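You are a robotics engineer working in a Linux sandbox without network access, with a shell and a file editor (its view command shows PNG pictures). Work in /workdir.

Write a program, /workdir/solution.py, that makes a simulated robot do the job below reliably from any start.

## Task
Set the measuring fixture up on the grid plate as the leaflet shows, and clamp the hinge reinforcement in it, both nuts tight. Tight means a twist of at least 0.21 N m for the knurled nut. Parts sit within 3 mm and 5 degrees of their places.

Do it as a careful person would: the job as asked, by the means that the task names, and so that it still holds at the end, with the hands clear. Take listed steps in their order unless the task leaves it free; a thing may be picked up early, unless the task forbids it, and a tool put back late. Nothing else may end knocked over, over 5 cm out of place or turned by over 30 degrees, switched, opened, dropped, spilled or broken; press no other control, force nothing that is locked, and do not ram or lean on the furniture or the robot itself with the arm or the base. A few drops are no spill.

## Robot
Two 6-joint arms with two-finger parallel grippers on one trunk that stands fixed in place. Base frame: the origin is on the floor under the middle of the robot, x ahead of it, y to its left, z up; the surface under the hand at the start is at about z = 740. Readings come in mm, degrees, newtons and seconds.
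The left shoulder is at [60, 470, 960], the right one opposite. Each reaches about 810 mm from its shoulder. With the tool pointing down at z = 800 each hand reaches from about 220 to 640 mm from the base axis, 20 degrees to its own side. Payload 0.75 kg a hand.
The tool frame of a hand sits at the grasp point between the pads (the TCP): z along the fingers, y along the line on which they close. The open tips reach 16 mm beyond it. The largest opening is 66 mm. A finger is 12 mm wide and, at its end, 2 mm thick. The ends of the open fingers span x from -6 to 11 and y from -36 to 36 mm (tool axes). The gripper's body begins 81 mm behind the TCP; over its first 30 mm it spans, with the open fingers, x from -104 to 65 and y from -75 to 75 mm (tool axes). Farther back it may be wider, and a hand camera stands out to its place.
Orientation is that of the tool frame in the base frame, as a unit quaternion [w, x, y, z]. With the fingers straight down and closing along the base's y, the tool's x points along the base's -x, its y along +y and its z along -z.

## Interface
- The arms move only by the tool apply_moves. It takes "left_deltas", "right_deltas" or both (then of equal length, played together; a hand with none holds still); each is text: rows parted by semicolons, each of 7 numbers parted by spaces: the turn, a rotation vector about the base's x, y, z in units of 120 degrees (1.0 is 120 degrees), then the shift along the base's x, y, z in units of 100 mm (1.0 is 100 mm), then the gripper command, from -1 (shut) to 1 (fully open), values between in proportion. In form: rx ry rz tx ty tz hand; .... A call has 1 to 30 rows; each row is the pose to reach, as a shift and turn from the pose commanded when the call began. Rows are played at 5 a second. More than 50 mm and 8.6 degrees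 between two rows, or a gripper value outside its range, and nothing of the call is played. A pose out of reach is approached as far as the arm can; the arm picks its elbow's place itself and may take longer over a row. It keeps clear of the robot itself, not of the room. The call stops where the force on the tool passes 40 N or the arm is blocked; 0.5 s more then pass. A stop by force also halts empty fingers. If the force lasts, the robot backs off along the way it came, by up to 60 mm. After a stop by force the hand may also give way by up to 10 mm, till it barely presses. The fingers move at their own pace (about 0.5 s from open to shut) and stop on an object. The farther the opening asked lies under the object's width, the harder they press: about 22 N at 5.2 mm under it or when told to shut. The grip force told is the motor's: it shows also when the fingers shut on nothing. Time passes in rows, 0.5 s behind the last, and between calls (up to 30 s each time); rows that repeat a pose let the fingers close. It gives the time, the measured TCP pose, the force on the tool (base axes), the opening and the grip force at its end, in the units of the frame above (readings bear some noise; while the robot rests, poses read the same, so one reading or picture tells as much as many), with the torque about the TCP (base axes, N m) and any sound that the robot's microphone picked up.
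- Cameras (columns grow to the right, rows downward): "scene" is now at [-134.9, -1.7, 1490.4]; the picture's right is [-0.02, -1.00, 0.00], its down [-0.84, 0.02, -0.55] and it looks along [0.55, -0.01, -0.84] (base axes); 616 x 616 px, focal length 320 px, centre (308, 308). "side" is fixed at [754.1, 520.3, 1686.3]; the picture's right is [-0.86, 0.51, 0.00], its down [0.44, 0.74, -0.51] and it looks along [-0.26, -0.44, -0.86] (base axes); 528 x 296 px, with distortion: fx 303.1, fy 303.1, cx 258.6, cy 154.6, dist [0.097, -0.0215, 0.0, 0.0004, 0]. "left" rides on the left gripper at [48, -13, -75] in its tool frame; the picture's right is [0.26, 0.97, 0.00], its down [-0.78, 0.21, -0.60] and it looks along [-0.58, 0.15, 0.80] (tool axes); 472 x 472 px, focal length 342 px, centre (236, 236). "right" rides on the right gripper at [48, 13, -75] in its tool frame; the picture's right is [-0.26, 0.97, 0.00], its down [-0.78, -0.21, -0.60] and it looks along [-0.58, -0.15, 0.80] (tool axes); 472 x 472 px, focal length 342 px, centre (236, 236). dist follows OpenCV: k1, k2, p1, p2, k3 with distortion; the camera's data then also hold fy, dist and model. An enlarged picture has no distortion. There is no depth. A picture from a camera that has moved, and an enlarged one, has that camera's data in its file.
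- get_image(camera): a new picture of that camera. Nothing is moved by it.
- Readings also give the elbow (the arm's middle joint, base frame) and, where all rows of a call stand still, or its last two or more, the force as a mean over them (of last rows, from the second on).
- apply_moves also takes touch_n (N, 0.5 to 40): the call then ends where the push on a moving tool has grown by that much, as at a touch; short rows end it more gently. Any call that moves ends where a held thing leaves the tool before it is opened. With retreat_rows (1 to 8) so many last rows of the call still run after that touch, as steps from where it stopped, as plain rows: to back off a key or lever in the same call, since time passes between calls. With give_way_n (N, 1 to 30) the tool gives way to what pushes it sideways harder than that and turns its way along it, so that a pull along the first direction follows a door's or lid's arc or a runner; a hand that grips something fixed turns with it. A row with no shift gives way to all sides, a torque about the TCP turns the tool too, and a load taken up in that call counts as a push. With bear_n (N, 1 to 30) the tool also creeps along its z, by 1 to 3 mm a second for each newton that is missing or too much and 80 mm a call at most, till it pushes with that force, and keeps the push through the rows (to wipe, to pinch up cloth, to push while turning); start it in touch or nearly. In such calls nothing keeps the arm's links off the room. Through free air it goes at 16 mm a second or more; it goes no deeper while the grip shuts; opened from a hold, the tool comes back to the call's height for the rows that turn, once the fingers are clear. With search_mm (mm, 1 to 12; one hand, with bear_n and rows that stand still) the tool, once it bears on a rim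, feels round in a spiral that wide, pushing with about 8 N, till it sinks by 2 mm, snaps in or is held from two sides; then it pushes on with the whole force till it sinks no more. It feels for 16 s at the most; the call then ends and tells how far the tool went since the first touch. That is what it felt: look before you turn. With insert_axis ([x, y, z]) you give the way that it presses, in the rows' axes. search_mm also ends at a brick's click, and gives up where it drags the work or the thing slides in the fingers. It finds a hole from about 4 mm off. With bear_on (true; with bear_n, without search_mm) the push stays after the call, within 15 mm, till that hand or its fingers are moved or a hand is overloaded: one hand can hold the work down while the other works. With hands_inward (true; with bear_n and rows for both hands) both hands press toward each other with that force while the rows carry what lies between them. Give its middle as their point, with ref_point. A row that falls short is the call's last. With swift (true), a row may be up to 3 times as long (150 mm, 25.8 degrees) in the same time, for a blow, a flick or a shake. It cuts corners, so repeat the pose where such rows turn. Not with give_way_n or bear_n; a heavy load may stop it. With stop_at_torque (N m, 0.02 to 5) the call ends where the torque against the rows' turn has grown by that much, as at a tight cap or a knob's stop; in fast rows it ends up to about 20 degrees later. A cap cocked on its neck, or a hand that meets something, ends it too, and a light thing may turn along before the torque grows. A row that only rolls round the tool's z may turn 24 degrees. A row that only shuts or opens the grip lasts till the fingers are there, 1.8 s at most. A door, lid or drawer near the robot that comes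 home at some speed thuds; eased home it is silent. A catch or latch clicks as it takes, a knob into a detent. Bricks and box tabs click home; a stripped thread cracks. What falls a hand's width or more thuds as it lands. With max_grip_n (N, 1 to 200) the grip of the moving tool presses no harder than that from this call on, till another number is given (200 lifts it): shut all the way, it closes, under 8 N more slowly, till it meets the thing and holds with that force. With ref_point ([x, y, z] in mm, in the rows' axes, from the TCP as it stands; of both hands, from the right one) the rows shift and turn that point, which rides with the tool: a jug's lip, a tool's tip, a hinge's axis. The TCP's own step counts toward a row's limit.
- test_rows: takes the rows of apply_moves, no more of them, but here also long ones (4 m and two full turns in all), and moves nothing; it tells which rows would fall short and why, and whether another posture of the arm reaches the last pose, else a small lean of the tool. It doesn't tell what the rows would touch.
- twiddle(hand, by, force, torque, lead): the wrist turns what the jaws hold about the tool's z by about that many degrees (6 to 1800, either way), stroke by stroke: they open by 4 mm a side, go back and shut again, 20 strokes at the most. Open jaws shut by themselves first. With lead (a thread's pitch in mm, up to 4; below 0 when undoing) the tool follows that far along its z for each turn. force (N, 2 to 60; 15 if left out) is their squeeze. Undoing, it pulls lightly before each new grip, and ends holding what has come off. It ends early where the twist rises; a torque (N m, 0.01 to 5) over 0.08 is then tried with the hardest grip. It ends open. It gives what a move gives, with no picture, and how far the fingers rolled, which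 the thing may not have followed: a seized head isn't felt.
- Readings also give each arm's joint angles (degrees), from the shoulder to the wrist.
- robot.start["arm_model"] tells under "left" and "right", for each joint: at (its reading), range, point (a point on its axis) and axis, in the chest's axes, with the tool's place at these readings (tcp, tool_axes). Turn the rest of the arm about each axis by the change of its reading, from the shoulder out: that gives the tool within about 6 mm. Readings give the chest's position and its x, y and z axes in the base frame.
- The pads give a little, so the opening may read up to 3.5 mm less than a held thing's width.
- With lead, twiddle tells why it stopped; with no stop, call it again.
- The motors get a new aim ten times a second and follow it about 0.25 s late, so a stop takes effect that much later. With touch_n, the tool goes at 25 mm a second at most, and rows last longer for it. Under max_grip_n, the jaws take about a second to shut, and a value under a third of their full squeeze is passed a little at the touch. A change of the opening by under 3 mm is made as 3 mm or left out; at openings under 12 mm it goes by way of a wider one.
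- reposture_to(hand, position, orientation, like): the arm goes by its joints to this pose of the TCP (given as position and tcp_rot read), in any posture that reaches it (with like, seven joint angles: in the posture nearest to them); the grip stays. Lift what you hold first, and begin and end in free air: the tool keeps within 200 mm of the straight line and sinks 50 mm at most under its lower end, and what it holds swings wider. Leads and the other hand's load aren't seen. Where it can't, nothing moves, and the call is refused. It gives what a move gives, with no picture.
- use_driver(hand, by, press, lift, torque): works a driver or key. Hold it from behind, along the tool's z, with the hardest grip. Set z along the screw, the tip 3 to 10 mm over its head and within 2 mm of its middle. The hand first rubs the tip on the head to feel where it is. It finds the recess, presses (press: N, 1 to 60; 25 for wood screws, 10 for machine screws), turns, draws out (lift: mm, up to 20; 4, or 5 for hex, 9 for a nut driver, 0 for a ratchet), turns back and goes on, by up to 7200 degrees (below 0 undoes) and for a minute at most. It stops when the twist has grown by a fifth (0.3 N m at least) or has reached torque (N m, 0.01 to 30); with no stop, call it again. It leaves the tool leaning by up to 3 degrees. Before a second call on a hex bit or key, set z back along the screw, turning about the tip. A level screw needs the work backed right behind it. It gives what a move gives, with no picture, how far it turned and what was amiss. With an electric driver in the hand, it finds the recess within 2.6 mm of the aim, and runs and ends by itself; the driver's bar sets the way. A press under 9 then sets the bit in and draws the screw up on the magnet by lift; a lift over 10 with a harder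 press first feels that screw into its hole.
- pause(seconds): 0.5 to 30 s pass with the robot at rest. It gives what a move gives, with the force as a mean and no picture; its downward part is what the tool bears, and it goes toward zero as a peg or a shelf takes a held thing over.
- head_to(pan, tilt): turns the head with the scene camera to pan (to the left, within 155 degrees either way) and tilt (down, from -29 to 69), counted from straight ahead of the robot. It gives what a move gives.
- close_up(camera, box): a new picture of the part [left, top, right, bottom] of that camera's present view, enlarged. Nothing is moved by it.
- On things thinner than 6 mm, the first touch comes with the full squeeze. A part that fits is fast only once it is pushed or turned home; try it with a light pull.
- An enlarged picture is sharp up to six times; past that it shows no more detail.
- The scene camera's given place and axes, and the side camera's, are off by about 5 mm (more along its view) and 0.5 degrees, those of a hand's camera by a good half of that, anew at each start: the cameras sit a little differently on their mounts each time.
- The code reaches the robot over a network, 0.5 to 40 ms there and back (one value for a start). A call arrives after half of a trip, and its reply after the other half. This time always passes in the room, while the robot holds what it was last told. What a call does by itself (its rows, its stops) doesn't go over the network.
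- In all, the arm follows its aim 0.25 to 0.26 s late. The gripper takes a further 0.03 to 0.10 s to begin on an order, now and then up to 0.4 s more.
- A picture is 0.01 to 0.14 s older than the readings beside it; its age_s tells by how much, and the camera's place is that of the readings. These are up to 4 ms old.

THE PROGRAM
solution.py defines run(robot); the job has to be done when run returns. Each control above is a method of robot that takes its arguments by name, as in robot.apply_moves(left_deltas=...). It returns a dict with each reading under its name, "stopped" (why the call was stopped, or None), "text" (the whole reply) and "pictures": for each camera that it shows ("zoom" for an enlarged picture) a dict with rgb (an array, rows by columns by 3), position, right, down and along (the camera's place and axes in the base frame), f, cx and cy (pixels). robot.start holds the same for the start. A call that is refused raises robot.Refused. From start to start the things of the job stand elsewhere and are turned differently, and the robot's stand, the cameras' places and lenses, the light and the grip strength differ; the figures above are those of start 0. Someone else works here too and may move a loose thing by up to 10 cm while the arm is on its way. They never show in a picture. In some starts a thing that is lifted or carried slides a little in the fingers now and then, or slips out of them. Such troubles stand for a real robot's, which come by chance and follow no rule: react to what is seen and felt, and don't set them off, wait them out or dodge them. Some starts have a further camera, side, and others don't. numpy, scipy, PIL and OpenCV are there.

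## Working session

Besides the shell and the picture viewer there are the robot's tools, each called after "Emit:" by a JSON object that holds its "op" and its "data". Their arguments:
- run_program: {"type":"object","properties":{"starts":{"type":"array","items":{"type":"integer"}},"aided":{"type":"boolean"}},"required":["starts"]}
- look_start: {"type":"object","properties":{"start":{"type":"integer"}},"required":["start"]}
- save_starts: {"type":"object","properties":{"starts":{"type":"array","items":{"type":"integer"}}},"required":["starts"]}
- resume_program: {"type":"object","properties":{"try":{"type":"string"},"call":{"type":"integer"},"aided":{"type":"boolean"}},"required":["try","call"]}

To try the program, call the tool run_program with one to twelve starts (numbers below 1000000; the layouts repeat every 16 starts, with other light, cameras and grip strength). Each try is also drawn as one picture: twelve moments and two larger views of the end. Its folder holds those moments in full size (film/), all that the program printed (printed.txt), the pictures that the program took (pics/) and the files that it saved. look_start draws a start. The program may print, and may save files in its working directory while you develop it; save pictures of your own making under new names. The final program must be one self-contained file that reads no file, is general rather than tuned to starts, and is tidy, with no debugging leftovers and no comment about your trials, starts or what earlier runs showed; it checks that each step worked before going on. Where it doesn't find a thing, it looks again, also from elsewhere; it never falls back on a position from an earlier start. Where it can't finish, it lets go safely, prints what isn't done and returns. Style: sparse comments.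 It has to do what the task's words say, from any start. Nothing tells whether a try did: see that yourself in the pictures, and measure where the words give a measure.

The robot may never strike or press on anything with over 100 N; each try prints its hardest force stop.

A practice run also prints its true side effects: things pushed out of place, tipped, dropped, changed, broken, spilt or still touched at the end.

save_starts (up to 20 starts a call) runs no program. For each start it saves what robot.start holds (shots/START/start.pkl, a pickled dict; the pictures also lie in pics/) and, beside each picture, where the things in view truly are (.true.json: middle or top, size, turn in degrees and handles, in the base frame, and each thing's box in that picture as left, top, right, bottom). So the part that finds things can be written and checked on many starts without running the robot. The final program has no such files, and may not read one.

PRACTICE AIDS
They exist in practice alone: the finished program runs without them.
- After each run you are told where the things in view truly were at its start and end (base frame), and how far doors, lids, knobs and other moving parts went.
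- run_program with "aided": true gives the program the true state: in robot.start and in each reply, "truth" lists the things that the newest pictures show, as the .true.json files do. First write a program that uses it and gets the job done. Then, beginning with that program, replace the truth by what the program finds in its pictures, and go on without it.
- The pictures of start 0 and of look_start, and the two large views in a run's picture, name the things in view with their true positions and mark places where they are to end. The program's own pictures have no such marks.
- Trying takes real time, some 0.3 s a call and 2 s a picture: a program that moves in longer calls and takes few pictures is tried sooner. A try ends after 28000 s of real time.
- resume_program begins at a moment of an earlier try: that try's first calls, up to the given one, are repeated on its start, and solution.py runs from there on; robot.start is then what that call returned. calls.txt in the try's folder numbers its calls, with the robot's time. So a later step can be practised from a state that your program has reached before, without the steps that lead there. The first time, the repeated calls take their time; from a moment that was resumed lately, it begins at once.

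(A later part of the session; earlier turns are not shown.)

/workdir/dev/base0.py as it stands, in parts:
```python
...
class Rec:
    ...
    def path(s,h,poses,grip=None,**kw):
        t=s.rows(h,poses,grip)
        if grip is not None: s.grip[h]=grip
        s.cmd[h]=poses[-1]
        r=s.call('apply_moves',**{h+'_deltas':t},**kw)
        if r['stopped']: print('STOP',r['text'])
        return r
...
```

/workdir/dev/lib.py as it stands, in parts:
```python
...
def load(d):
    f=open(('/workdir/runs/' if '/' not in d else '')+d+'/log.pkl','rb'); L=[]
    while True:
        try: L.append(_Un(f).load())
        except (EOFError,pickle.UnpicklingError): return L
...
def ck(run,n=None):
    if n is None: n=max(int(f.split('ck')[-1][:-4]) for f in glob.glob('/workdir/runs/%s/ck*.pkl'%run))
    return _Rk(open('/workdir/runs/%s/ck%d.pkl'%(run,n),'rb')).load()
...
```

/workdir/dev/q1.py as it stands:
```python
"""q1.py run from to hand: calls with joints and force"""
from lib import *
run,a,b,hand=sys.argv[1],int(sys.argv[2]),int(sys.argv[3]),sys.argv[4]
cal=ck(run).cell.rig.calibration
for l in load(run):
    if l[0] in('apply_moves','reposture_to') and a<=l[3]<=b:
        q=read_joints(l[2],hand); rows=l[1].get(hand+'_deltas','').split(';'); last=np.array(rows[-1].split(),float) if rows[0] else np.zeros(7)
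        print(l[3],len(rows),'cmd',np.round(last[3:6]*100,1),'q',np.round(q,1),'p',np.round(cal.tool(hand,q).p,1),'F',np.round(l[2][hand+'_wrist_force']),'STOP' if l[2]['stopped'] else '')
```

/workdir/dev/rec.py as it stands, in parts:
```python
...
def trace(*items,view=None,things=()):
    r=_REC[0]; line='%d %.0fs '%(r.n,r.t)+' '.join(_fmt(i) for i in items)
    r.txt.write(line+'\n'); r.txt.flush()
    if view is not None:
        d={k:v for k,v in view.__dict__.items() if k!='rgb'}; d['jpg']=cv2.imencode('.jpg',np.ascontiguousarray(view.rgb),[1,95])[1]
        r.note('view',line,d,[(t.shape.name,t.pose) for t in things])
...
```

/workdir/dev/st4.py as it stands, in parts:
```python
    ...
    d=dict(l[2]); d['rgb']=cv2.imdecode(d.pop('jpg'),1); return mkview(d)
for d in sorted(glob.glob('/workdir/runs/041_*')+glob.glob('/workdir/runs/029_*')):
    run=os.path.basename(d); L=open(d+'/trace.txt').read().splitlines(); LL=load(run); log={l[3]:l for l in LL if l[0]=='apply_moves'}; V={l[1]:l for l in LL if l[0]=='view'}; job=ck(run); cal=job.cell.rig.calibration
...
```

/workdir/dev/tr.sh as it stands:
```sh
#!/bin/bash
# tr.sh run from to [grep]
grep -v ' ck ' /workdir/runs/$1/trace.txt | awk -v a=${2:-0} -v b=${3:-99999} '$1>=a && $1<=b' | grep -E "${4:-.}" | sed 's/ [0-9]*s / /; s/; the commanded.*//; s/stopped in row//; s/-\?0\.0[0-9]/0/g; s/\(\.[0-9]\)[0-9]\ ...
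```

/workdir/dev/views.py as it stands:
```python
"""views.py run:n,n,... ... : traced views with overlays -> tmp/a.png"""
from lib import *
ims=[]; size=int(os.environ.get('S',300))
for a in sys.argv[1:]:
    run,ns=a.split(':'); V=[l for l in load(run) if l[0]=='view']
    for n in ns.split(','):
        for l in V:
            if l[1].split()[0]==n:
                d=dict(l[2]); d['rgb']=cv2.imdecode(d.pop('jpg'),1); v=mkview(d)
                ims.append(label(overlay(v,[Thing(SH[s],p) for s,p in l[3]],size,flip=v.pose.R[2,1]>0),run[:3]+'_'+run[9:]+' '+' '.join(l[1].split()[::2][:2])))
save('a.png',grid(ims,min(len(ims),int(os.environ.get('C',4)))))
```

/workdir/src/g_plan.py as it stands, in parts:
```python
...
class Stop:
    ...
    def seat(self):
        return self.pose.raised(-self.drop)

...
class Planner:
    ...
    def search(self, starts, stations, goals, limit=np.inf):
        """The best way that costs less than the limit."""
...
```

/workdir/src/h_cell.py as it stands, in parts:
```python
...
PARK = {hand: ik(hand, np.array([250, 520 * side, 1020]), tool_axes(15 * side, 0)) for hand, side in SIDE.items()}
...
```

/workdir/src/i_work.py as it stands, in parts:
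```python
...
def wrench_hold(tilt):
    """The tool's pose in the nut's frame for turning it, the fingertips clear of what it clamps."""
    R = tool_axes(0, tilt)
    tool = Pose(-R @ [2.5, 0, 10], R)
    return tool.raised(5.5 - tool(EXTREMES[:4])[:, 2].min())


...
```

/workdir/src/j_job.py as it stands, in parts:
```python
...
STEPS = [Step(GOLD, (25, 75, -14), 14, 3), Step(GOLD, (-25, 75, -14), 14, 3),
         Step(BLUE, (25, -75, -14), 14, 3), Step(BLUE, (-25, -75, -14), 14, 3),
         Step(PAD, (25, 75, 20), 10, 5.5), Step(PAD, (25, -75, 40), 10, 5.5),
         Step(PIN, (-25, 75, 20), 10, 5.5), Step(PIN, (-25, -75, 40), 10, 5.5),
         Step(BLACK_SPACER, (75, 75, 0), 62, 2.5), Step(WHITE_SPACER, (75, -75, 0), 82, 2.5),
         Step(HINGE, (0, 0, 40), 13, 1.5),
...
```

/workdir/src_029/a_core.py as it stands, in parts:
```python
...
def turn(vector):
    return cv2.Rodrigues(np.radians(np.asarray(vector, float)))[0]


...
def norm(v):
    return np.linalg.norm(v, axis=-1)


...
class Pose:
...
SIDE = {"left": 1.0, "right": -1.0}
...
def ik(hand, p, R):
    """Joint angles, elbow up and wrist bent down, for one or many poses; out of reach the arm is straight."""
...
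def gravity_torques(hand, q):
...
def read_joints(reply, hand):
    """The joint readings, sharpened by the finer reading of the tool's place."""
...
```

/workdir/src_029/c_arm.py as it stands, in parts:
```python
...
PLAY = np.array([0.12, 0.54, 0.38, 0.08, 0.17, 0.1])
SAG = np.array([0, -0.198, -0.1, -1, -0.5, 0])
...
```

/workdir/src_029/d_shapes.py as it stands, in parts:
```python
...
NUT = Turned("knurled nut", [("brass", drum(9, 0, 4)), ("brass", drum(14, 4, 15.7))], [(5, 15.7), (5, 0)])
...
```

View /workdir/runs/041_start40/film.png

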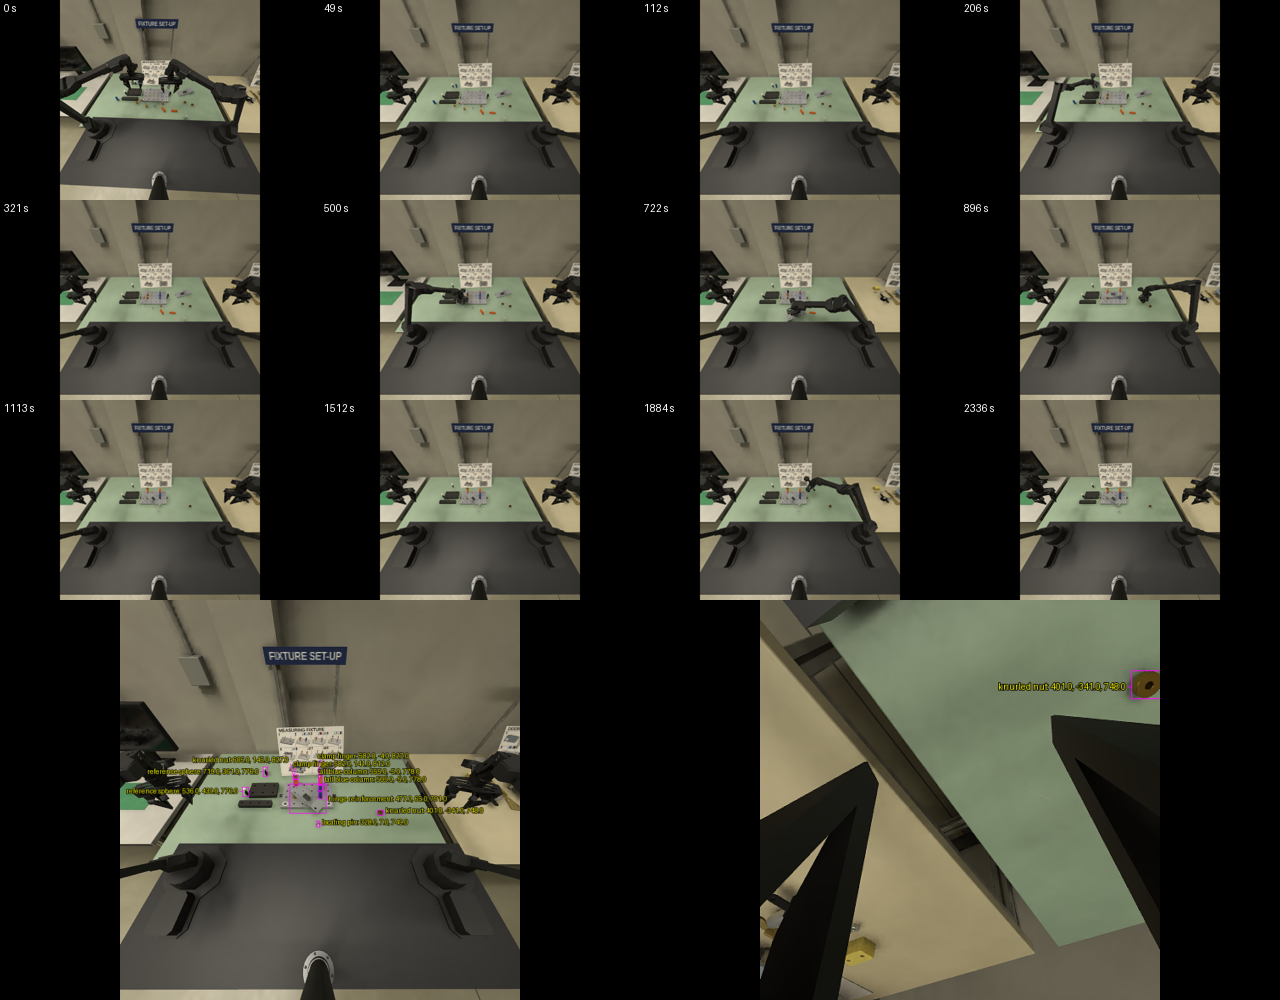

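```bash
cd /workdir && dev/tr.sh 041_start40 738 851 "." | grep -v " ck " | cut -c1-120 | head -60; S=300 C=4 python3 dev/views.py 041_start40:264,312,345,767,773,790,798,801,851,865
```

```text
739 settle [2.5 0.7 0]
741 settle [-2.2 -1.2 0]
743 settle [0.9 -1.6 0]
745 settle [-0.3 0.7 0]
749 in hand 0.7 [-2.2 0 1.3] [0.6 -0.8 -0.4]
749 pulled [-3.6 -2.8 1.3] [-2.4 2.1 -9.5]
753 settle [0.3 -0.8 0]
755 settle [-0.2 -0.4 0]
760 in hand 0.7 [-0.8 0 1.1] [0.1 1.1 0]
760 pulled [0.2 0.5 -2.4] [22.9 -9.3 -7.1]
769 inspect clamp finger [-0.7 -0.3 0] 0 0.8
769 strokes left 30 25
773 nut [0.9 0.6 7.3] 0.5
774 TROUBLE the nut was missed
788 gone clamp finger [581 146 807]
790 inspect clamp finger [0.8 -7.3 0.1] 16.5 0.9
790 found 0 0 ()
792 inspect clamp finger [1.2 -7.2 0.1] 16.6 0.9
796 ===== clamp finger 6.4 ((left 35)) 0
798 look [-0.1 -1.0 0.4] 0 0.7
801 look [0.3 2.9 0.2] -3.1 0.9
806 settle [5.5 4.0 4.5]
811 settle [3.4 1.1 2.5]
816 settle [8.7 -2.9 5.3]
821 settle [5.3 -3.0 3.0]
826 settle [2.2 -1.4 1.2]
831 settle [-1.6 2.0 -0.6]
832 grasp [-3.7 -2.1 -3.8] 20.8 23.9
834 STOP  8 (left hand): the force on the tool passed its limit at 40 N (the readings are from after the stop)
834 TROUBLE the left hand was stopped
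836 STOP  8 (left hand): the force on the tool passed its limit at 40 N (the readings are from after the stop)
836 TROUBLE again the left hand was stopped
838 STOP  8 (left hand): the force on the tool passed its limit at 40 N (the readings are from after the stop)
838 TROUBLE again the left hand was stopped
840 STOP  8 (left hand): the force on the tool passed its limit at 40 N (the readings are from after the stop)
840 TROUBLE again the left hand was stopped
842 STOP  7 (left hand): the force on the tool passed its limit at 40 N (the readings are from after the stop)
842 TROUBLE again the left hand was stopped
851 inspect clamp finger [3.1 -0.1 0] -1.8 0.3
```

View /workdir/tmp/a.png

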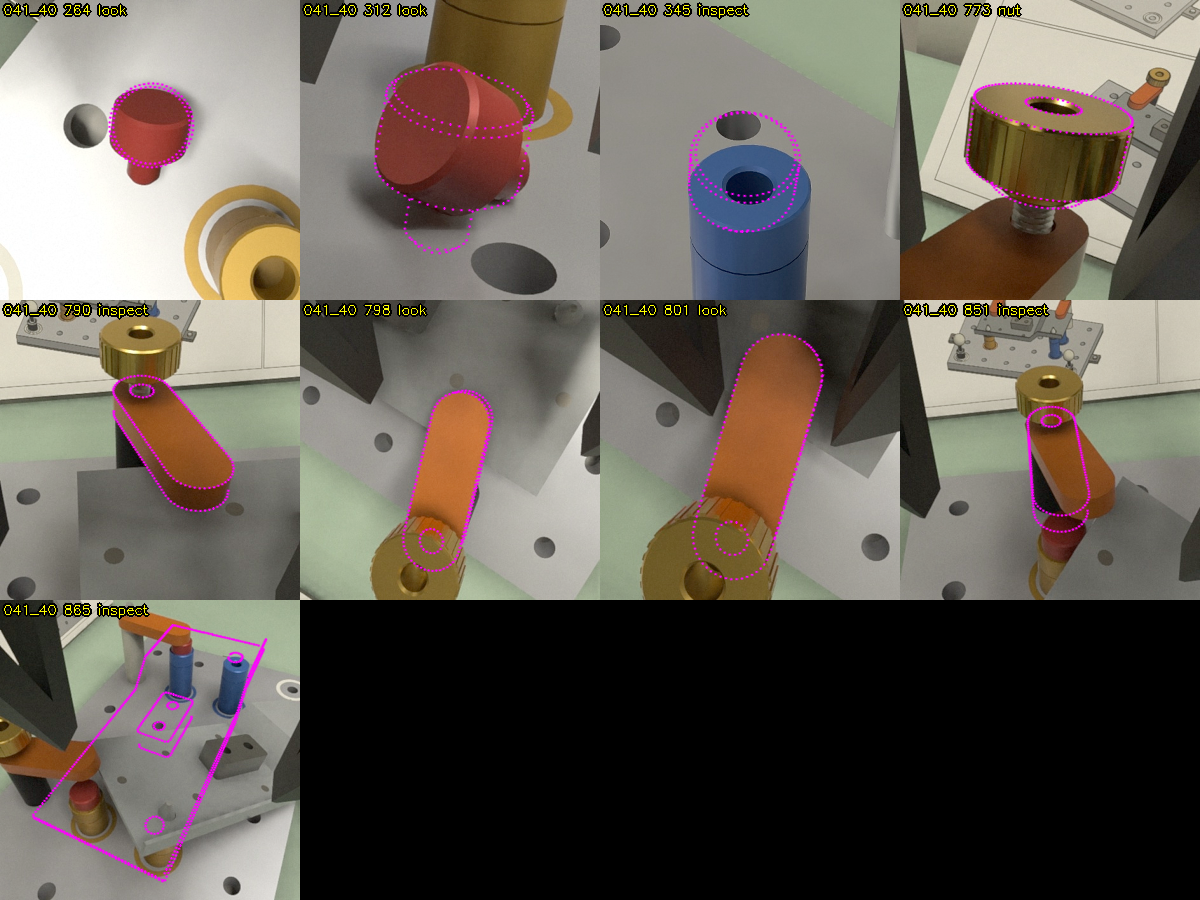

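```bash
cd /workdir/dev && python3 q1.py 041_start40 769 777 left | cut -c1-170; python3 - <<'E'
from lib import *
L={l[3]:l for l in load('041_start40') if l[0]=='apply_moves'}
print([(n,L[n][2]['left_finger_gap'],L[n][2]['left_grasp_force']) for n in (770,771,772,774,775) if n in L])
job=ck('041_start40',766) if os.path.exists('/workdir/runs/041_start40/ck766.pkl') else None
E
ls ../runs/041_start40 | grep -E "ck7[5-9]"; python3 q1.py 041_start40 797 812 left | cut -c1-170
```

```text
770 21 cmd [ 57.9 -57.4  28. ] q [ 38.   52.2  53.  -26.6  59.3  63.1] p [596.7 151.5 841.6] F [-19.  15.   2.] 
771 3 cmd [ 0.2 -3.4 -5.6] q [ 38.1  53.1  52.5 -26.8  58.4  63.8] p [598.7 148.6 836.1] F [-21.  18.   1.] 
772 3 cmd [  0.2  -0.4 -20. ] q [ 38.3  54.5  53.6 -27.6  56.   64.9] p [597.8 147.3 816.4] F [-20.  18.   2.] 
774 2 cmd [0. 0. 0.] q [ 38.6  54.7  53.3 -27.6  56.   64.8] p [596.9 143.8 816.9] F [-16.  13.   2.] 
775 2 cmd [0. 0. 0.] q [ 38.5  54.7  53.3 -27.6  56.1  65. ] p [596.9 144.3 816.9] F [-17.  14.   2.] 
776 11 cmd [-2.2 -1.5 58.9] q [ 38.1  49.9  56.  -24.9  56.9  63.2] p [591.  146.4 848.5] F [ 5. -4. -8.] 
777 20 cmd [-354.   382.1  110.9] q [-16.5 -29.2 130.4   1.3  80.3  -0.8] p [247.5 520.6 993.4] F [12.  2.  2.] 
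[(770, 66.0, 0.0), (771, 40.0, 0.0), (772, 40.0, 0.2), (774, 22.0, 23.6), (775, 34.1, 0.1)]
ck767.pkl
ck79.pkl
ck790.pkl
ck796.pkl
797 28 cmd [ 299.1 -399.2 -145. ] q [ 45.9  45.   69.8 -41.   55.  -98.1] p [539.8 132.7 842.5] F [-11.  10.   3.] 
799 2 cmd [  8.8   4.3 -12.2] q [ 45.1  47.1  68.5 -41.6  54.  -98.4] p [548.9 135.9 829.9] F [-16.  14.   3.] 
800 3 cmd [ 11.7   3.3 -17. ] q [ 44.3  49.9  65.8 -41.8  53.2 -98.3] p [559.7 135.5 816.4] F [-16.  13.   7.] 
802 3 cmd [ 8.4  3.1 12.8] q [ 43.1  49.   68.1 -43.1  47.9 -99.7] p [569.2 136.5 816.2] F [ 13. -16.  -0.] 
803 3 cmd [-0.8 -2.   8.4] q [ 43.   48.9  68.4 -43.2  47.8 -99.5] p [568.9 138.5 815.2] F [ 9. -8. -6.] 
804 3 cmd [-2.9 -0.7  3.9] q [ 43.2  48.5  68.7 -42.6  48.5 -99.8] p [565.4 138.4 816.6] F [ 17. -14.  -9.] 
805 4 cmd [-2.9 -0.7  3.9] q [ 43.5  47.9  69.1 -42.4  49.2 -99.8] p [561.8 138.2 819.9] F [ 15. -16.  -8.] 
806 5 cmd [ 10.3   6.7 -46.4] q [  42.7   50.9   66.1  -43.4   48.  -100.5] p [576.1 137.4 808.1] F [-12.  12.  12.] 
807 3 cmd [ 1.8 -2.  37.5] q [  42.4   49.9   67.2  -42.5   47.7 -100.8] p [574.1 140.6 810.8] F [ 17. -16.  -7.] 
808 4 cmd [-2.9 -0.7  3.9] q [  42.6   49.2   67.8  -42.    48.4 -100.7] p [570.2 141.6 813.6] F [10. -8. -9.] 
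809 4 cmd [-2.9 -0.7  3.9] q [  42.9   48.3   68.5  -42.2   48.5 -100.5] p [567.7 139.9 819.4] F [ 17. -14.  -8.] 
810 4 cmd [-2.9 -0.7  3.9] q [  43.1   47.6   69.4  -42.4   48.7 -100.3] p [564.2 140.4 822. ] F [ 12. -11.  -8.] 
811 6 cmd [ 10.3   6.5 -46.5] q [  42.3   50.3   66.4  -42.5   48.  -101.6] p [577.1 140.  811.8] F [-15.  11.  11.] 
812 3 cmd [ 0.5 -3.8 36.4] q [  42.3   49.8   66.8  -42.    48.3 -101.3] p [574.7 141.5 813.4] F [ 16. -14.  -8.] 
```

```bash
cd /workdir/dev && python3 - <<'E'
from lib import *
job=ck('041_start40',767)
for t in job.cell.things:
    if t.shape is NUT: print(t.pose.p,t.pose.lean,t.placed,t.depth)
print(job.seat(STEPS[13]).p, wrench_hold(30).p)
E
python3 q1.py 041_start40 757 766 left | cut -c1-170; cd ..; dev/tr.sh 041_start39 0 9999 "strokes|pulled| nut \[" | head -4
```

```text
[604.22 146.11 818.94] 0.0 True 4
[ 400.6  -340.71  739.99] 0.033478866513071234 False 0
[604.22 146.11 812.  ] [-2.83  0.   22.86]
757 2 cmd [ 0.   0.  -4.4] q [ 39.2  53.9  50.4 -29.2  60.7  64.3] p [598.5 144.6 841.3] F [ 7. -6.  2.] 
758 25 cmd [ 3.3  8.4 -9.4] q [ 23.2  53.1  52.3  28.1  58.8 -69.4] p [602.8 152.1 840.8] F [-25.  10.   2.] 
759 2 cmd [ 4.  -1.8 34.4] q [ 23.3  53.   52.2  27.8  58.9 -69.2] p [602.5 152.2 841.1] F [23. -9. -7.] 
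761 1 cmd [ -6.1   2.4 -38.2] q [ 23.2  53.1  52.3  28.3  58.6 -69.2] p [603.2 152.  840.4] F [-15.  10.  20.] 
762 2 cmd [0. 0. 0.] q [ 23.1  54.2  52.1  28.1  58.5 -68.8] p [602.3 153.  829.9] F [-17.   9.  12.] 
763 5 cmd [ 3.8 -0.6 71.2] q [ 23.2  52.3  50.7  26.6  62.7 -65.9] p [598.1 154.7 854.1] F [ 2. -1. -8.] 
764 18 cmd [-359.2  372.5  106.4] q [-16.4 -29.5 130.1   1.2  80.7  -1. ] p [247.  520.4 995.9] F [13.  2.  3.] 
584 pulled [0.3 -0.1 -2.7] [17.1 15.7 -12.6]
593 strokes right 48.0 19
597 nut [0.4 0.6 7.6] 0.5
642 nut [0.5 0.7 4.7] 0.4
```

```bash
cd /workdir/dev && python3 - <<'E'
from lib import *
import re
L={l[3]:l for l in load('041_start40') if l[0]=='apply_moves'}
for n in (758,759,761,762): print(n,{k:v[-75:] for k,v in L[n][1].items()},[x for x in L[n][2]['text'].splitlines() if not re.match('(left|right|chest|head)',x)])
import collections
C=collections.Counter()
for d in sorted(glob.glob('/workdir/runs/041_*')):
    for l in load(os.path.basename(d)):
        if l[0] in('apply_moves','reposture_to'):
            for x in l[2]['text'].splitlines():
                if not re.match('(left|right|chest|head|t:)',x): C[re.sub(r'[-\d.]+','#',x)[:170]]+=1
for k,v in C.most_common(): print(v,k)
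E
python3 q1.py 041_start40 744 756 left | cut -c1-170
```

```text
758 {'left_deltas': '.000000; 0.028626 -0.004734 -0.795646 0.033040 0.084345 -0.094063 -1.000000'} ['t: 977.9']
759 {'left_deltas': '.000000; -0.008510 -0.021060 0.003441 0.039657 -0.017546 0.343500 -1.000000'} ['t: 979.0']
761 {'left_deltas': '0.011535 0.023430 -0.000159 -0.060917 0.023982 -0.382362 -1.000000'} ['t: 980.8']
762 {'left_deltas': '00 0.212121; 0.000000 0.000000 0.000000 0.000000 0.000000 0.000000 0.212121'} ['t: 982.1']
3429 stops so far: #, the hardest at # N
43 stopped in row # (right hand): the torque grew by the amount asked; the commanded pose is now the measured one
36 stopped in row # (right hand): the force on the tool passed its limit at # N (the readings are from after the stop); the commanded pose is now the measured one
32 stopped in row # (left hand): the torque grew by the amount asked; the commanded pose is now the measured one
7 stopped in row # (left hand): the force on the tool passed its limit at # N (the readings are from after the stop); the commanded pose is now the measured one
1 stopped in row # (left hand): the held thing left the tool; the commanded pose is now the measured one
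744 2 cmd [ 3.4 -3.4 28. ] q [ 39.   53.4  48.6 -29.3  61.9  63.9] p [604.  144.2 858. ] F [-16.  14.  -3.] 
745 5 cmd [ -2.9   2.4 -28. ] q [ 39.1  54.1  49.8 -29.7  60.5  64.6] p [602.1 144.6 844.2] F [ 6. -3.  5.] 
746 2 cmd [ 0.   0.  -4.5] q [ 39.1  54.1  50.2 -30.1  60.   64.9] p [602.4 144.5 843. ] F [ 8. -7.  8.] 
747 25 cmd [4.4 5.9 0.9] q [ 23.2  53.6  51.2  29.6  58.9 -69.8] p [604.3 146.9 843.1] F [-25.   9.   4.] 
748 2 cmd [ 3.6 -4.  36.9] q [ 23.2  53.7  50.9  29.4  59.2 -69.7] p [605.  147.3 844.1] F [ -2.   2. -10.] 
750 3 cmd [0.2 0.6 9.1] q [ 23.2  53.1  50.2  29.1  60.3 -69. ] p [604.8 146.9 853. ] F [ -1.   1. -10.] 
751 30 cmd [ -7.4  -2.3 -30.4] q [ 33.5  44.2  67.  -11.9  39.1  18.9] p [601.4 146.6 853.4] F [-15.  11.   0.] 
752 18 cmd [-2.4  0.   1.5] q [ 39.   53.1  49.7 -28.5  62.2  63.1] p [598.3 145.6 852.3] F [-23.  19.   0.] 
753 3 cmd [ 0.8 -1.1 -8.8] q [ 39.   54.   49.4 -28.7  62.1  63.4] p [598.4 145.8 844.9] F [-18.  15.   3.] 
754 2 cmd [ 2.  -1.8 38.1] q [ 39.2  54.   47.9 -28.8  63.7  63.2] p [599.3 144.9 853.7] F [ -2.   2. -10.] 
755 3 cmd [ -1.8   3.  -28.1] q [ 39.2  53.9  49.4 -29.3  62.1  64.2] p [598.7 145.4 846.4] F [ 15. -11.   1.] 
756 2 cmd [ 0.   0.  -4.5] q [ 39.2  53.9  50.  -29.1  61.2  64.1] p [598.3 143.9 843.4] F [ 12. -11.   2.] 
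```

```bash
cd /workdir/dev && cat > q2.py <<'E'
"""q2.py run from to hand: the command's lead over the joints, in units of the modelled friction"""
from lib import *
def leads(run,hand):
    aim=None
    for l in load(run):
        if l[0]=='reposture_to' and l[1]['hand']==hand:
            w,x,y,z=l[1]['orientation']; aim=Pose(l[1]['position'],Rotation.from_quat([x,y,z,w]).as_matrix())
        elif l[0]=='apply_moves' and hand+'_deltas' in l[1]:
            r=np.array(l[1][hand+'_deltas'].split(';')[-1].split(),float); aim=Pose(aim.p+100*r[3:6],turn(120*r[:3])@aim.R)
        else: continue
        q=read_joints(l[2],hand); tq=gravity_torques(hand,q); c=ik(hand,aim.p,aim.R)
        yield l,q,(c-q-SAG*tq),PLAY+[0,.088*tq[1],0,0,0,0],aim
if __name__=='__main__':
    for l,q,d,p,aim in leads(sys.argv[1],sys.argv[4]):
        if int(sys.argv[2])<=l[3]<=int(sys.argv[3]): print(l[3],'lead',np.round(d,1),'play',np.round(p[1],1),'q',np.round(q[1:3],1),'aim z',round(aim.p[2]),'read z',l[2][sys.argv[4]+'_position'][2],'gap',l[2][sys.argv[4]+'_finger_gap'],l[2]['stopped'] or '')
E
python3 q2.py 041_start40 753 778 left | cut -c1-150
```

```text
753 lead [ 0.2  1.2 -0.2 -0.4 -0.4  0.8] play 1.3 q [54.  49.4] aim z 858 read z 846.3 gap 26.0 
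754 lead [ 0.1 -1.9  0.6  0.2 -0.6  0.2] play 1.3 q [54.  47.9] aim z 896 read z 855.2 gap 26.0 
755 lead [-0.   0.   0.3  0.2 -0.3 -0. ] play 1.3 q [53.9 49.4] aim z 868 read z 847.9 gap 26.0 
756 lead [-0.1  0.3  0.1 -0.1  0.1  0.4] play 1.3 q [53.9 50. ] aim z 863 read z 844.8 gap 26.0 
757 lead [ 0.   0.6  0.  -0.2  0.   0.6] play 1.3 q [53.9 50.4] aim z 859 read z 842.8 gap 26.0 
758 lead [-0.1  1.6 -0.6  0.1  0.5 -0.3] play 1.3 q [53.1 52.3] aim z 849 read z 840.7 gap 26.0 
759 lead [-0.1 -1.6 -0.5  0.1  0.5  0.2] play 1.3 q [53.  52.2] aim z 884 read z 841.0 gap 26.0 
761 lead [ 0.1  1.3  0.4 -0.4 -0.  -0.2] play 1.3 q [53.1 52.3] aim z 846 read z 840.3 gap 26.0 
762 lead [ 0.1  0.3  0.5 -0.2  0.1 -0.6] play 1.3 q [54.2 52.1] aim z 846 read z 829.8 gap 40.3 
763 lead [-0.1 -2.7 -2.1 -0.2  1.6  0.6] play 1.3 q [52.3 50.7] aim z 917 read z 854.0 gap 40.0 
764 lead [ 1.5 -1.9 -3.5 -1.3  4.   1.3] play 0.7 q [-29.5 130.1] aim z 1023 read z 995.6 gap 40.0 
768 lead [-0.3 -1.8 -0.4  0.2  1.2 -1. ] play 1.2 q [37.6 84.7] aim z 851 read z 815.4 gap 66.0 
770 lead [ 0.6  1.6 -5.6 -0.9  5.3 -1.7] play 1.3 q [52.2 53. ] aim z 879 read z 843.0 gap 66.0 
771 lead [ 0.8  1.3 -5.  -1.   5.2 -1.9] play 1.3 q [53.1 52.5] aim z 874 read z 837.5 gap 40.0 
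772 lead [ 0.6  1.2 -4.8 -0.9  5.3 -1.5] play 1.3 q [54.5 53.6] aim z 853 read z 817.8 gap 40.0 
774 lead [ 0.3  1.1 -4.5 -0.9  5.3 -1.5] play 1.3 q [54.7 53.3] aim z 853 read z 818.3 gap 22.0 
775 lead [ 0.4  1.1 -4.5 -0.9  5.2 -1.7] play 1.3 q [54.7 53.3] aim z 853 read z 818.3 gap 34.1 
776 lead [ 0.4 -0.5 -6.2 -0.8  5.7 -1.9] play 1.3 q [49.9 56. ] aim z 912 read z 849.9 gap 34.1 
777 lead [ 1.6 -2.2 -3.8 -1.2  4.4  0.9] play 0.7 q [-29.2 130.4] aim z 1023 read z 993.1 gap 34.1 
```

```bash
cd /workdir/dev && cat > st5.py <<'E'
from q2 import *
for d in sorted(sum([glob.glob('/workdir/runs/%s_*'%r) for r in sys.argv[1:]],[])):
    run=os.path.basename(d); T=[(int(l.split()[0]),l.split(' ',2)[2]) for l in open(d+'/trace.txt')]; out=[]
    for hand in SIDE:
        last=0
        for l,q,dq,p,aim in leads(run,hand):
            if l[0]=='reposture_to': last=0
            elif abs(q-PARK[hand]).max()<9 and not l[2]['stopped']:
                e=norm(aim.p-l[2][hand+'_position']); v=np.array(l[2][hand+'_position'])-aim.p
                if abs(e-last)>7 and e>11: out.append('%s%d:%s'%(hand[0],l[3],np.round(v)))
                last=e
    print(run,*out)
E
python3 st5.py 041 029 | cut -c1-220
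```

```text
029_start19
029_start21
029_start22
029_start24
029_start27
029_start29
041_start32
041_start33
041_start34
041_start35
041_start36
041_start37
041_start38
041_start39
041_start40 l764:[ -1.   1. -28.]
041_start41
041_start42
041_start43
```

```bash
cd /workdir && for s in 42 34 33 43; do echo "-- $s"; dev/tr.sh 041_start$s 0 9999 "TROUBLE|STOP|adapted|strokes" | grep -v "torque grew" | sed 's/the force on the tool passed its limit at//; s/(the readings.*//' | cut -c1-70 | awk '{k=$3$5$6; if(k==p){n++} else {if(n>0)printf " x%d",n+1; printf "\n%s",$0; n=0}; p=k} END{print " x" n+1}'; done; head -c 900 dev/n4.py
```

```text
-- 42

182 STOP  5 (left hand): the held thing left the tool
182 TROUBLE the left hand was stopped
495 STOP  4 (right hand):  40 N 
495 TROUBLE the right hand was stopped
497 STOP  3 (right hand):  40 N 
499 STOP  6 (right hand):  40 N 
499 TROUBLE again the right hand was stopped
501 STOP  4 (right hand):  40 N  x2
505 STOP  13 (right hand):  40 N 
505 TROUBLE again the right hand was stopped
507 STOP  4 (right hand):  40 N 
509 STOP  5 (right hand):  40 N 
511 STOP  6 (right hand):  40 N 
511 TROUBLE again the right hand was stopped
513 STOP  4 (right hand):  40 N  x2
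517 STOP  12 (right hand):  40 N 
517 TROUBLE again the right hand was stopped
550 STOP  2 (right hand):  40 N 
552 STOP  11 (right hand):  40 N 
554 STOP  6 (right hand):  40 N 
554 TROUBLE the right arm was stopped on its way
557 STOP  4 (right hand):  40 N 
559 STOP  14 (right hand):  40 N 
561 STOP  21 (right hand):  40 N 
561 TROUBLE again the right arm was stopped on its way
564 STOP  5 (right hand):  40 N 
566 STOP  4 (right hand):  40 N 
568 STOP  11 (right hand):  40 N 
568 TROUBLE again the right arm was stopped on its way
571 STOP  4 (right hand):  40 N 
573 STOP  8 (right hand):  40 N 
575 STOP  29 (right hand):  40 N 
575 TROUBLE again the right arm was stopped on its way
852 strokes left 30 23
1020 STOP  4 (right hand):  40 N 
1043 strokes right 50 13
1049 STOP  6 (right hand):  40 N 
1315 strokes left 30 23 x1
-- 34

471 STOP  4 (right hand):  40 N 
531 STOP  6 (left hand):  40 N 
531 TROUBLE the left arm was stopped on its way
534 STOP  4 (left hand):  40 N 
741 strokes left 30 23
924 strokes right 52.0 13
954 STOP  7 (right hand):  40 N 
1097 STOP  6 (right hand):  40 N  x1
-- 33

234 TROUBLE the locating pin is not where it was
384 STOP  4 (right hand):  40 N 
384 TROUBLE the right hand was stopped
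386 STOP  4 (right hand):  40 N  x2
581 strokes left 25.0 31
755 strokes left 44.0 23 x1
-- 43

141 adapted 6.7 0.7
159 TROUBLE the blue column lies otherwise than thought
170 STOP  2 (right hand):  40 N 
427 STOP  4 (right hand):  40 N 
462 adapted 8.2 1.5 x2
480 TROUBLE the clamp finger is not where it was
607 strokes right 46.0 19
831 strokes right 25.0 30 x1
from lib import *
import time,lib
lib.trace=lambda *a,**k:print('  ',*a)
for run,n in (('028_start23',None),('028_start26',None)):
    job=ck(run,n); cell=job.cell
    for a in cell.arms.values(): a.burden=0; a.setbacks=[]
    step=job.open_steps()[0]; part=[t for t in cell.things if t.shape is step.shape and t.loose][0]
    t=time.time(); S=shoves(cell.rig,part,cell.things); print(run,part.middle,[(round(float(c),1),np.round(b[:2])) for c,b in S],time.time()-t)
    t=time.time(); w=plan_nudge(cell.rig,part,cell.things,S); print(w.cost,[(l.hand,l.pick(TIP),l.pick.lean,l.stop.shove) for l in w.legs],time.time()-t)
    t=time.time(); w=plan_shove(cell.rig,part,cell.things); print(w.cost,w.part.shape.name,[(l.hand,l.stop.shove) for l in w.legs],time.time()-t)
    print([(t.shape.name,np.round(t.middle),round(t.pose.yaw)) for t in cell.things if t.distance(part.middle)<130])
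```

```bash
cd /workdir/dev && ../dev/tr.sh 041_start42 470 660 "=====|grasp|found|inspect" | cut -c1-110; python3 q2.py 041_start42 493 500 right | cut -c1-125; python3 q1.py 041_start42 494 500 right | cut -c1-150;  python3 q1.py 041_start42 548 555 right | cut -c1-150; python3 q1.py 041_start33 383 390 right | cut -c1-150; python3 q1.py 041_start34 470 473 right | cut -c1-150;  python3 q1.py 041_start34 530 536 left | cut -c1-150; python3 q1.py 041_start43 426 429 right | cut -c1-150
```

```text
479 ===== hinge reinforcement 13.1 ((right 45) (left 25)) 12
494 grasp [-3.0 -1.3 16.4] 23.5 22.1
526 inspect hinge reinforcement [-2.8 -2.8 4.1] -1.7 0
538 found 1 0 ((hinge reinforcement [713 -250 755] 0))
538 ===== hinge reinforcement 10 ((right 45) (left 25)) 0
547 grasp [6.1 -0.4 12.0] 23.5 22.4
591 ===== hinge reinforcement 6.5 ((right 5) (left 25)) 0
600 grasp [-0.7 -0.7 5.3] 23.5 21.8
616 ===== hinge reinforcement 2.2 ((left 25)) 0
631 grasp [4.1 7.8 9.7] 43.9 21.9
657 ===== clamp finger 6.5 ((right 10) (left 25)) 0
493 lead [-0.3  1.7 -0.9  0.7  0.2 -0.9] play 1.4 q [64.8 50.8] aim z 772 read z 762.4 gap 42.2 
494 lead [-0.2  1.5 -0.4  0.   0.1 -0.1] play 1.4 q [65.  50.4] aim z 772 read z 762.5 gap 23.5 
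495 lead [-0.2 -4.9 -0.9  2.5  1.6 -3.2] play 1.4 q [64.7 50.6] aim z 850 read z 762.9 gap 23.5 stopped in row 4 (right hand)
496 lead [ 0.  -0.9 -0.  -0.3 -0.3  0.2] play 1.4 q [64.7 50.6] aim z 800 read z 763.1 gap 23.5 
497 lead [-0.  -4.6  0.4  1.5  1.3 -2.2] play 1.4 q [64.1 51.6] aim z 838 read z 762.8 gap 23.5 stopped in row 3 (right hand)
498 lead [ 0.  -0.8 -0.  -0.5 -0.4  0.3] play 1.4 q [64.1 51.6] aim z 800 read z 763.0 gap 23.5 
499 lead [-0.  -4.5 -0.4  0.7  1.  -1.2] play 1.4 q [64.  51.6] aim z 844 read z 763.2 gap 23.5 stopped in row 6 (right hand)
500 lead [ 0.  -0.9  0.   0.1 -0.3 -0.3] play 1.4 q [64.  51.6] aim z 800 read z 763.7 gap 23.5 
494 5 cmd [0. 0. 0.] q [ 24.5  65.   50.4 -42.6  31.1  66.5] p [ 715.2 -247.8  764.2] F [-4. -2.  5.] 
495 7 cmd [10.8  6.6 77.4] q [ 24.5  64.7  50.6 -41.9  31.4  65.6] p [ 713.8 -248.1  764.6] F [-13.  -8.   1.] STOP
496 1 cmd [0. 0. 0.] q [ 24.5  64.7  50.6 -41.7  31.3  65.4] p [ 713.9 -247.7  764.8] F [-4. -2. -5.] 
497 5 cmd [ 0.2 -0.1 38.5] q [ 24.5  64.1  51.6 -41.4  31.2  65.1] p [ 711.  -248.   764.5] F [-12.  -6.   2.] STOP
498 1 cmd [0. 0. 0.] q [ 24.5  64.1  51.6 -41.1  31.1  64.8] p [ 711.  -247.7  764.6] F [-13.  -6.  -5.] 
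499 13 cmd [ 5.7  1.  44.3] q [ 24.5  64.   51.6 -40.7  31.5  64.2] p [ 710.3 -248.1  764.8] F [-12.  -6.   1.] STOP
500 1 cmd [0. 0. 0.] q [ 24.4  64.   51.6 -41.   31.4  64.5] p [ 711.  -248.6  765.3] F [15.  7. -8.] 
548 6 cmd [12.5  5.9 72.5] q [  24.4   61.5   58.   -43.2   28.  -113.2] p [ 697.5 -250.5  758.6] F [ 15.   7. -27.] 
550 30 cmd [-87.4  15.3 108. ] q [  24.4   61.4   57.8  -42.8   28.8 -113.5] p [ 697.4 -251.6  759.9] F [-5. -3.  0.] STOP
551 1 cmd [0. 0. 0.] q [  24.4   61.4   57.8  -42.7   28.5 -113.8] p [ 697.2 -250.7  759.2] F [ 4.  2. -7.] 
552 30 cmd [ -2.3 -13.3 159.7] q [  24.5   61.3   57.2  -40.8   31.9 -115.8] p [ 693.1 -256.3  759.7] F [-5. -4. -0.] STOP
553 1 cmd [0. 0. 0.] q [  24.6   61.3   57.2  -40.7   31.8 -115.9] p [ 693.2 -255.8  760. ] F [-2. -0. -4.] 
554 30 cmd [ 5.2 -2.2 76.9] q [  24.6   61.2   57.1  -40.3   32.6 -116.2] p [ 691.9 -257.4  760.1] F [-10.  -5.   0.] STOP
383 4 cmd [0. 0. 0.] q [ 42.5  62.8  52.7 -44.6  47.4  80.6] p [ 603.5 -122.7  761.1] F [-19. -17.   5.] 
384 6 cmd [ 9.2  6.3 71.5] q [ 42.5  62.4  53.  -44.   47.7  80.1] p [ 602.  -123.6  762.6] F [ 5.  4. -1.] STOP
385 1 cmd [0. 0. 0.] q [ 42.5  62.4  53.  -44.1  47.6  80. ] p [ 602.1 -123.4  762.6] F [ 3.  3. -8.] 
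386 5 cmd [ 0.1 -0.3 36.2] q [ 42.5  62.1  53.6 -43.8  48.2  79.8] p [ 599.6 -126.1  762.4] F [ 2.  1. -1.] STOP
387 1 cmd [0. 0. 0.] q [ 42.5  62.1  53.6 -43.8  48.2  79.8] p [ 599.6 -126.2  762.5] F [ 5.  5. -7.] 
388 12 cmd [ 2.5  2.2 36.8] q [ 42.5  60.   54.3 -42.9  49.3  78.2] p [ 599.2 -126.6  779.5] F [  3.   3. -14.] 
390 30 cmd [-197.1 -103.   114.4] q [ 42.8  59.7  54.1 -43.   51.6  78.7] p [ 595.7 -130.2  783.1] F [ 4.  6. -2.] STOP
470 1 cmd [  0.6  -0.3 -36.3] q [42.2 53.6 42.5 -5.4 38.  -1.2] p [605.7  -3.1 919.7] F [-26. -24.  -4.] 
471 4 cmd [-0.1 -0.  20.3] q [42.2 53.6 44.6 -5.3 36.3 -1.2] p [603.7  -4.3 908.4] F [2. 0. 0.] STOP
472 1 cmd [0. 0. 0.] q [42.2 53.6 44.6 -5.6 36.2 -1.1] p [604.2  -4.8 908.3] F [15. 13.  0.] 
473 1 cmd [-0.1 -0.9 14.4] q [42.2 53.6 44.6 -5.6 36.3 -1.1] p [604.1  -4.8 908.4] F [17. 16. -5.] 
531 30 cmd [177.3 214.3 158.7] q [ 68.1  53.7  66.5 -18.8  35.3  29.6] p [321.9 -99.3 766.7] F [-2.  6.  2.] STOP
533 1 cmd [0. 0. 0.] q [ 68.1  53.8  66.5 -19.2  35.2  30. ] p [322.2 -99.4 765.9] F [ 2. -3. -8.] 
534 30 cmd [-29.3 112.6  48.6] q [ 68.1  53.4  66.5 -18.4  37.5  29. ] p [320.8 -93.6 767.3] F [-2.  8.  2.] STOP
535 1 cmd [0. 0. 0.] q [ 68.1  53.4  66.5 -18.2  37.1  28.8] p [320.5 -94.8 767.5] F [-2.  6. -7.] 
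536 30 cmd [ -7.2  15.4 116.2] q [ 68.4  39.7  66.3 -15.3  50.   24.9] p [318.5 -85.2 896.9] F [  4. -12.   0.] 
427 30 cmd [-179.2   31.7   14.8] q [   0.8   55.1   62.4  -27.4   28.1 -146.3] p [ 723.5 -516.4  787.6] F [ 6.  0. -0.] STOP
428 1 cmd [0. 0. 0.] q [   0.8   55.1   62.5  -27.5   27.7 -146.4] p [ 724.  -516.   787.5] F [15.  1. -8.] 
429 30 cmd [-14.    1.2  71.5] q [   1.    46.7   66.4  -24.4   32.3 -149.4] p [ 711.9 -514.7  847.3] F [ 17.  -0. -11.] 
```

```bash
cd /workdir/dev && python3 q2.py 041_start42 546 549 right | cut -c1-125; python3 q2.py 041_start42 599 604 right | cut -c1-125;  python3 - <<'E'
from q2 import *
import re
for d in sorted(glob.glob('/workdir/runs/041_*')+glob.glob('/workdir/runs/029_*')):
    run=os.path.basename(d); name=''; G={}
    for l in open(d+'/trace.txt'):
        if '=====' in l: name=l.split('===== ')[1]
        if ' grasp ' in l and name.startswith('hinge'): G[int(l.split()[0])]=re.search(r'\(\((\w+)',name).group(1)
    for hand in set(G.values()):
        X=list(leads(run,hand))
        for a,b in zip(X,X[1:]):
            if G.get(a[0][3])==hand and a[1][1]>52:
                print(run[:3],run[-2:],hand[0],'q',np.round(a[1][1:5]),'rise',round(b[0][2][hand+'_position'][2]-a[0][2][hand+'_position'][2]),'lead',np.round(b[2][1:5],1) if not b[0][2]['stopped'] else 'STOP','F',np.round(b[0][2][hand+'_wrist_force']),'tq',np.round(gravity_torques(hand,a[1])[1],1))
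E
```

```text
546 lead [-0.1  1.4 -0.3  0.1 -0.  -0.2] play 1.3 q [61.6 58.6] aim z 767 read z 757.4 gap 35.4 
547 lead [-0.1  1.  -0.1  0.5  0.2 -0.6] play 1.3 q [61.9 58.4] aim z 767 read z 755.3 gap 23.5 
548 lead [-0.1 -4.7 -0.3 -0.1  0.  -0.3] play 1.3 q [61.5 58. ] aim z 839 read z 757.1 gap 23.5 
599 lead [-0.2  1.  -0.3  0.2 -0.2 -0.3] play 1.1 q [ 28.  114.6] aim z 764 read z 760.6 gap 35.4 
600 lead [-0.2  0.9 -0.3  0.3  0.1 -0.2] play 1.1 q [ 28.  114.6] aim z 764 read z 760.4 gap 23.5 
601 lead [ 0.  -1.8 -0.3  0.4  0.  -0.5] play 1.1 q [ 23.8 114.3] aim z 813 read z 789.1 gap 23.5 
603 lead [ 0.3  0.8 -0.5 -0.2  0.   0. ] play 1.2 q [38.4 74. ] aim z 858 read z 845.7 gap 23.5 
604 lead [ 0.   1.  -1.1  0.   0.2 -0.1] play 1.3 q [50.3 64.9] aim z 794 read z 780.1 gap 23.5 
029 19 r q [56. 59.  1. 46.] rise 28 lead [-2.8  0.7 -0.  -0.9] F [ -2.  -1. -14.] tq 9.0
029 19 r q [ 56.  64. -28.  74.] rise 30 lead [-2.2 -0.   0.3  0.3] F [  6.   2. -13.] tq 8.4
029 22 l q [56. 63. -2. 32.] rise 29 lead [-2.1 -0.8  0.5  0.4] F [  0.   0. -15.] tq 9.0
029 22 r q [ 56.  63. -16.  36.] rise 27 lead [-2.4 -0.5 -0.1  0.2] F [ -1.  -1. -14.] tq 9.0
029 27 r q [ 59.  61. -32.  24.] rise 1 lead STOP F [ 6.  1. -2.] tq 9.2
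029 27 r q [ 56.  64. -20.  32.] rise 29 lead [-2.1 -0.6 -0.5  0.1] F [  2.   0. -13.] tq 8.7
041 32 r q [ 59.  61. -38.  78.] rise 30 lead [-1.9 -0.5 -0.2  0.4] F [ -1.  -1. -12.] tq 8.5
041 33 r q [ 63.  53. -45.  47.] rise 2 lead STOP F [ 5.  4. -1.] tq 9.2
041 34 l q [ 56.  66. -23.  28.] rise 1 lead [-5.  -0.1  0.2  0.7] F [  9. -25. -29.] tq 8.9
041 34 r q [54. 64.  0. 47.] rise 27 lead [-2.4 -0.4 -0.2  0.5] F [  8.   4. -14.] tq 8.8
041 35 r q [56. 60.  1. 46.] rise 29 lead [-2.  -1.   0.1  0.3] F [  2.  -1. -14.] tq 9.0
041 35 r q [ 55.  65. -28.  73.] rise 31 lead [-1.8 -0.5  0.   0.3] F [  3.   1. -13.] tq 8.4
041 39 r q [ 55.  62. -21.  62.] rise 28 lead [-2.1 -0.6  0.2  0.5] F [  9.   0. -12.] tq 8.6
041 41 r q [ 61.  61. -57.  41.] rise 29 lead [-2.1 -0.8  0.1  0. ] F [  2.   0. -14.] tq 8.9
041 42 l q [54. 66. 22. 77.] rise 22 lead [-3.4  0.7 -0.4 -0.1] F [ -0.   1. -14.] tq 8.4
041 42 r q [ 65.  50. -43.  31.] rise 0 lead STOP F [-13.  -8.   1.] tq 9.5
041 42 r q [ 62.  58. -48.  26.] rise 2 lead [-4.7 -0.3 -0.1  0. ] F [ 15.   7. -27.] tq 9.1
041 43 r q [ 59.  62. -32.  24.] rise 28 lead [-2.3 -0.7  0.2  0.4] F [  6.   0. -14.] tq 8.9
```

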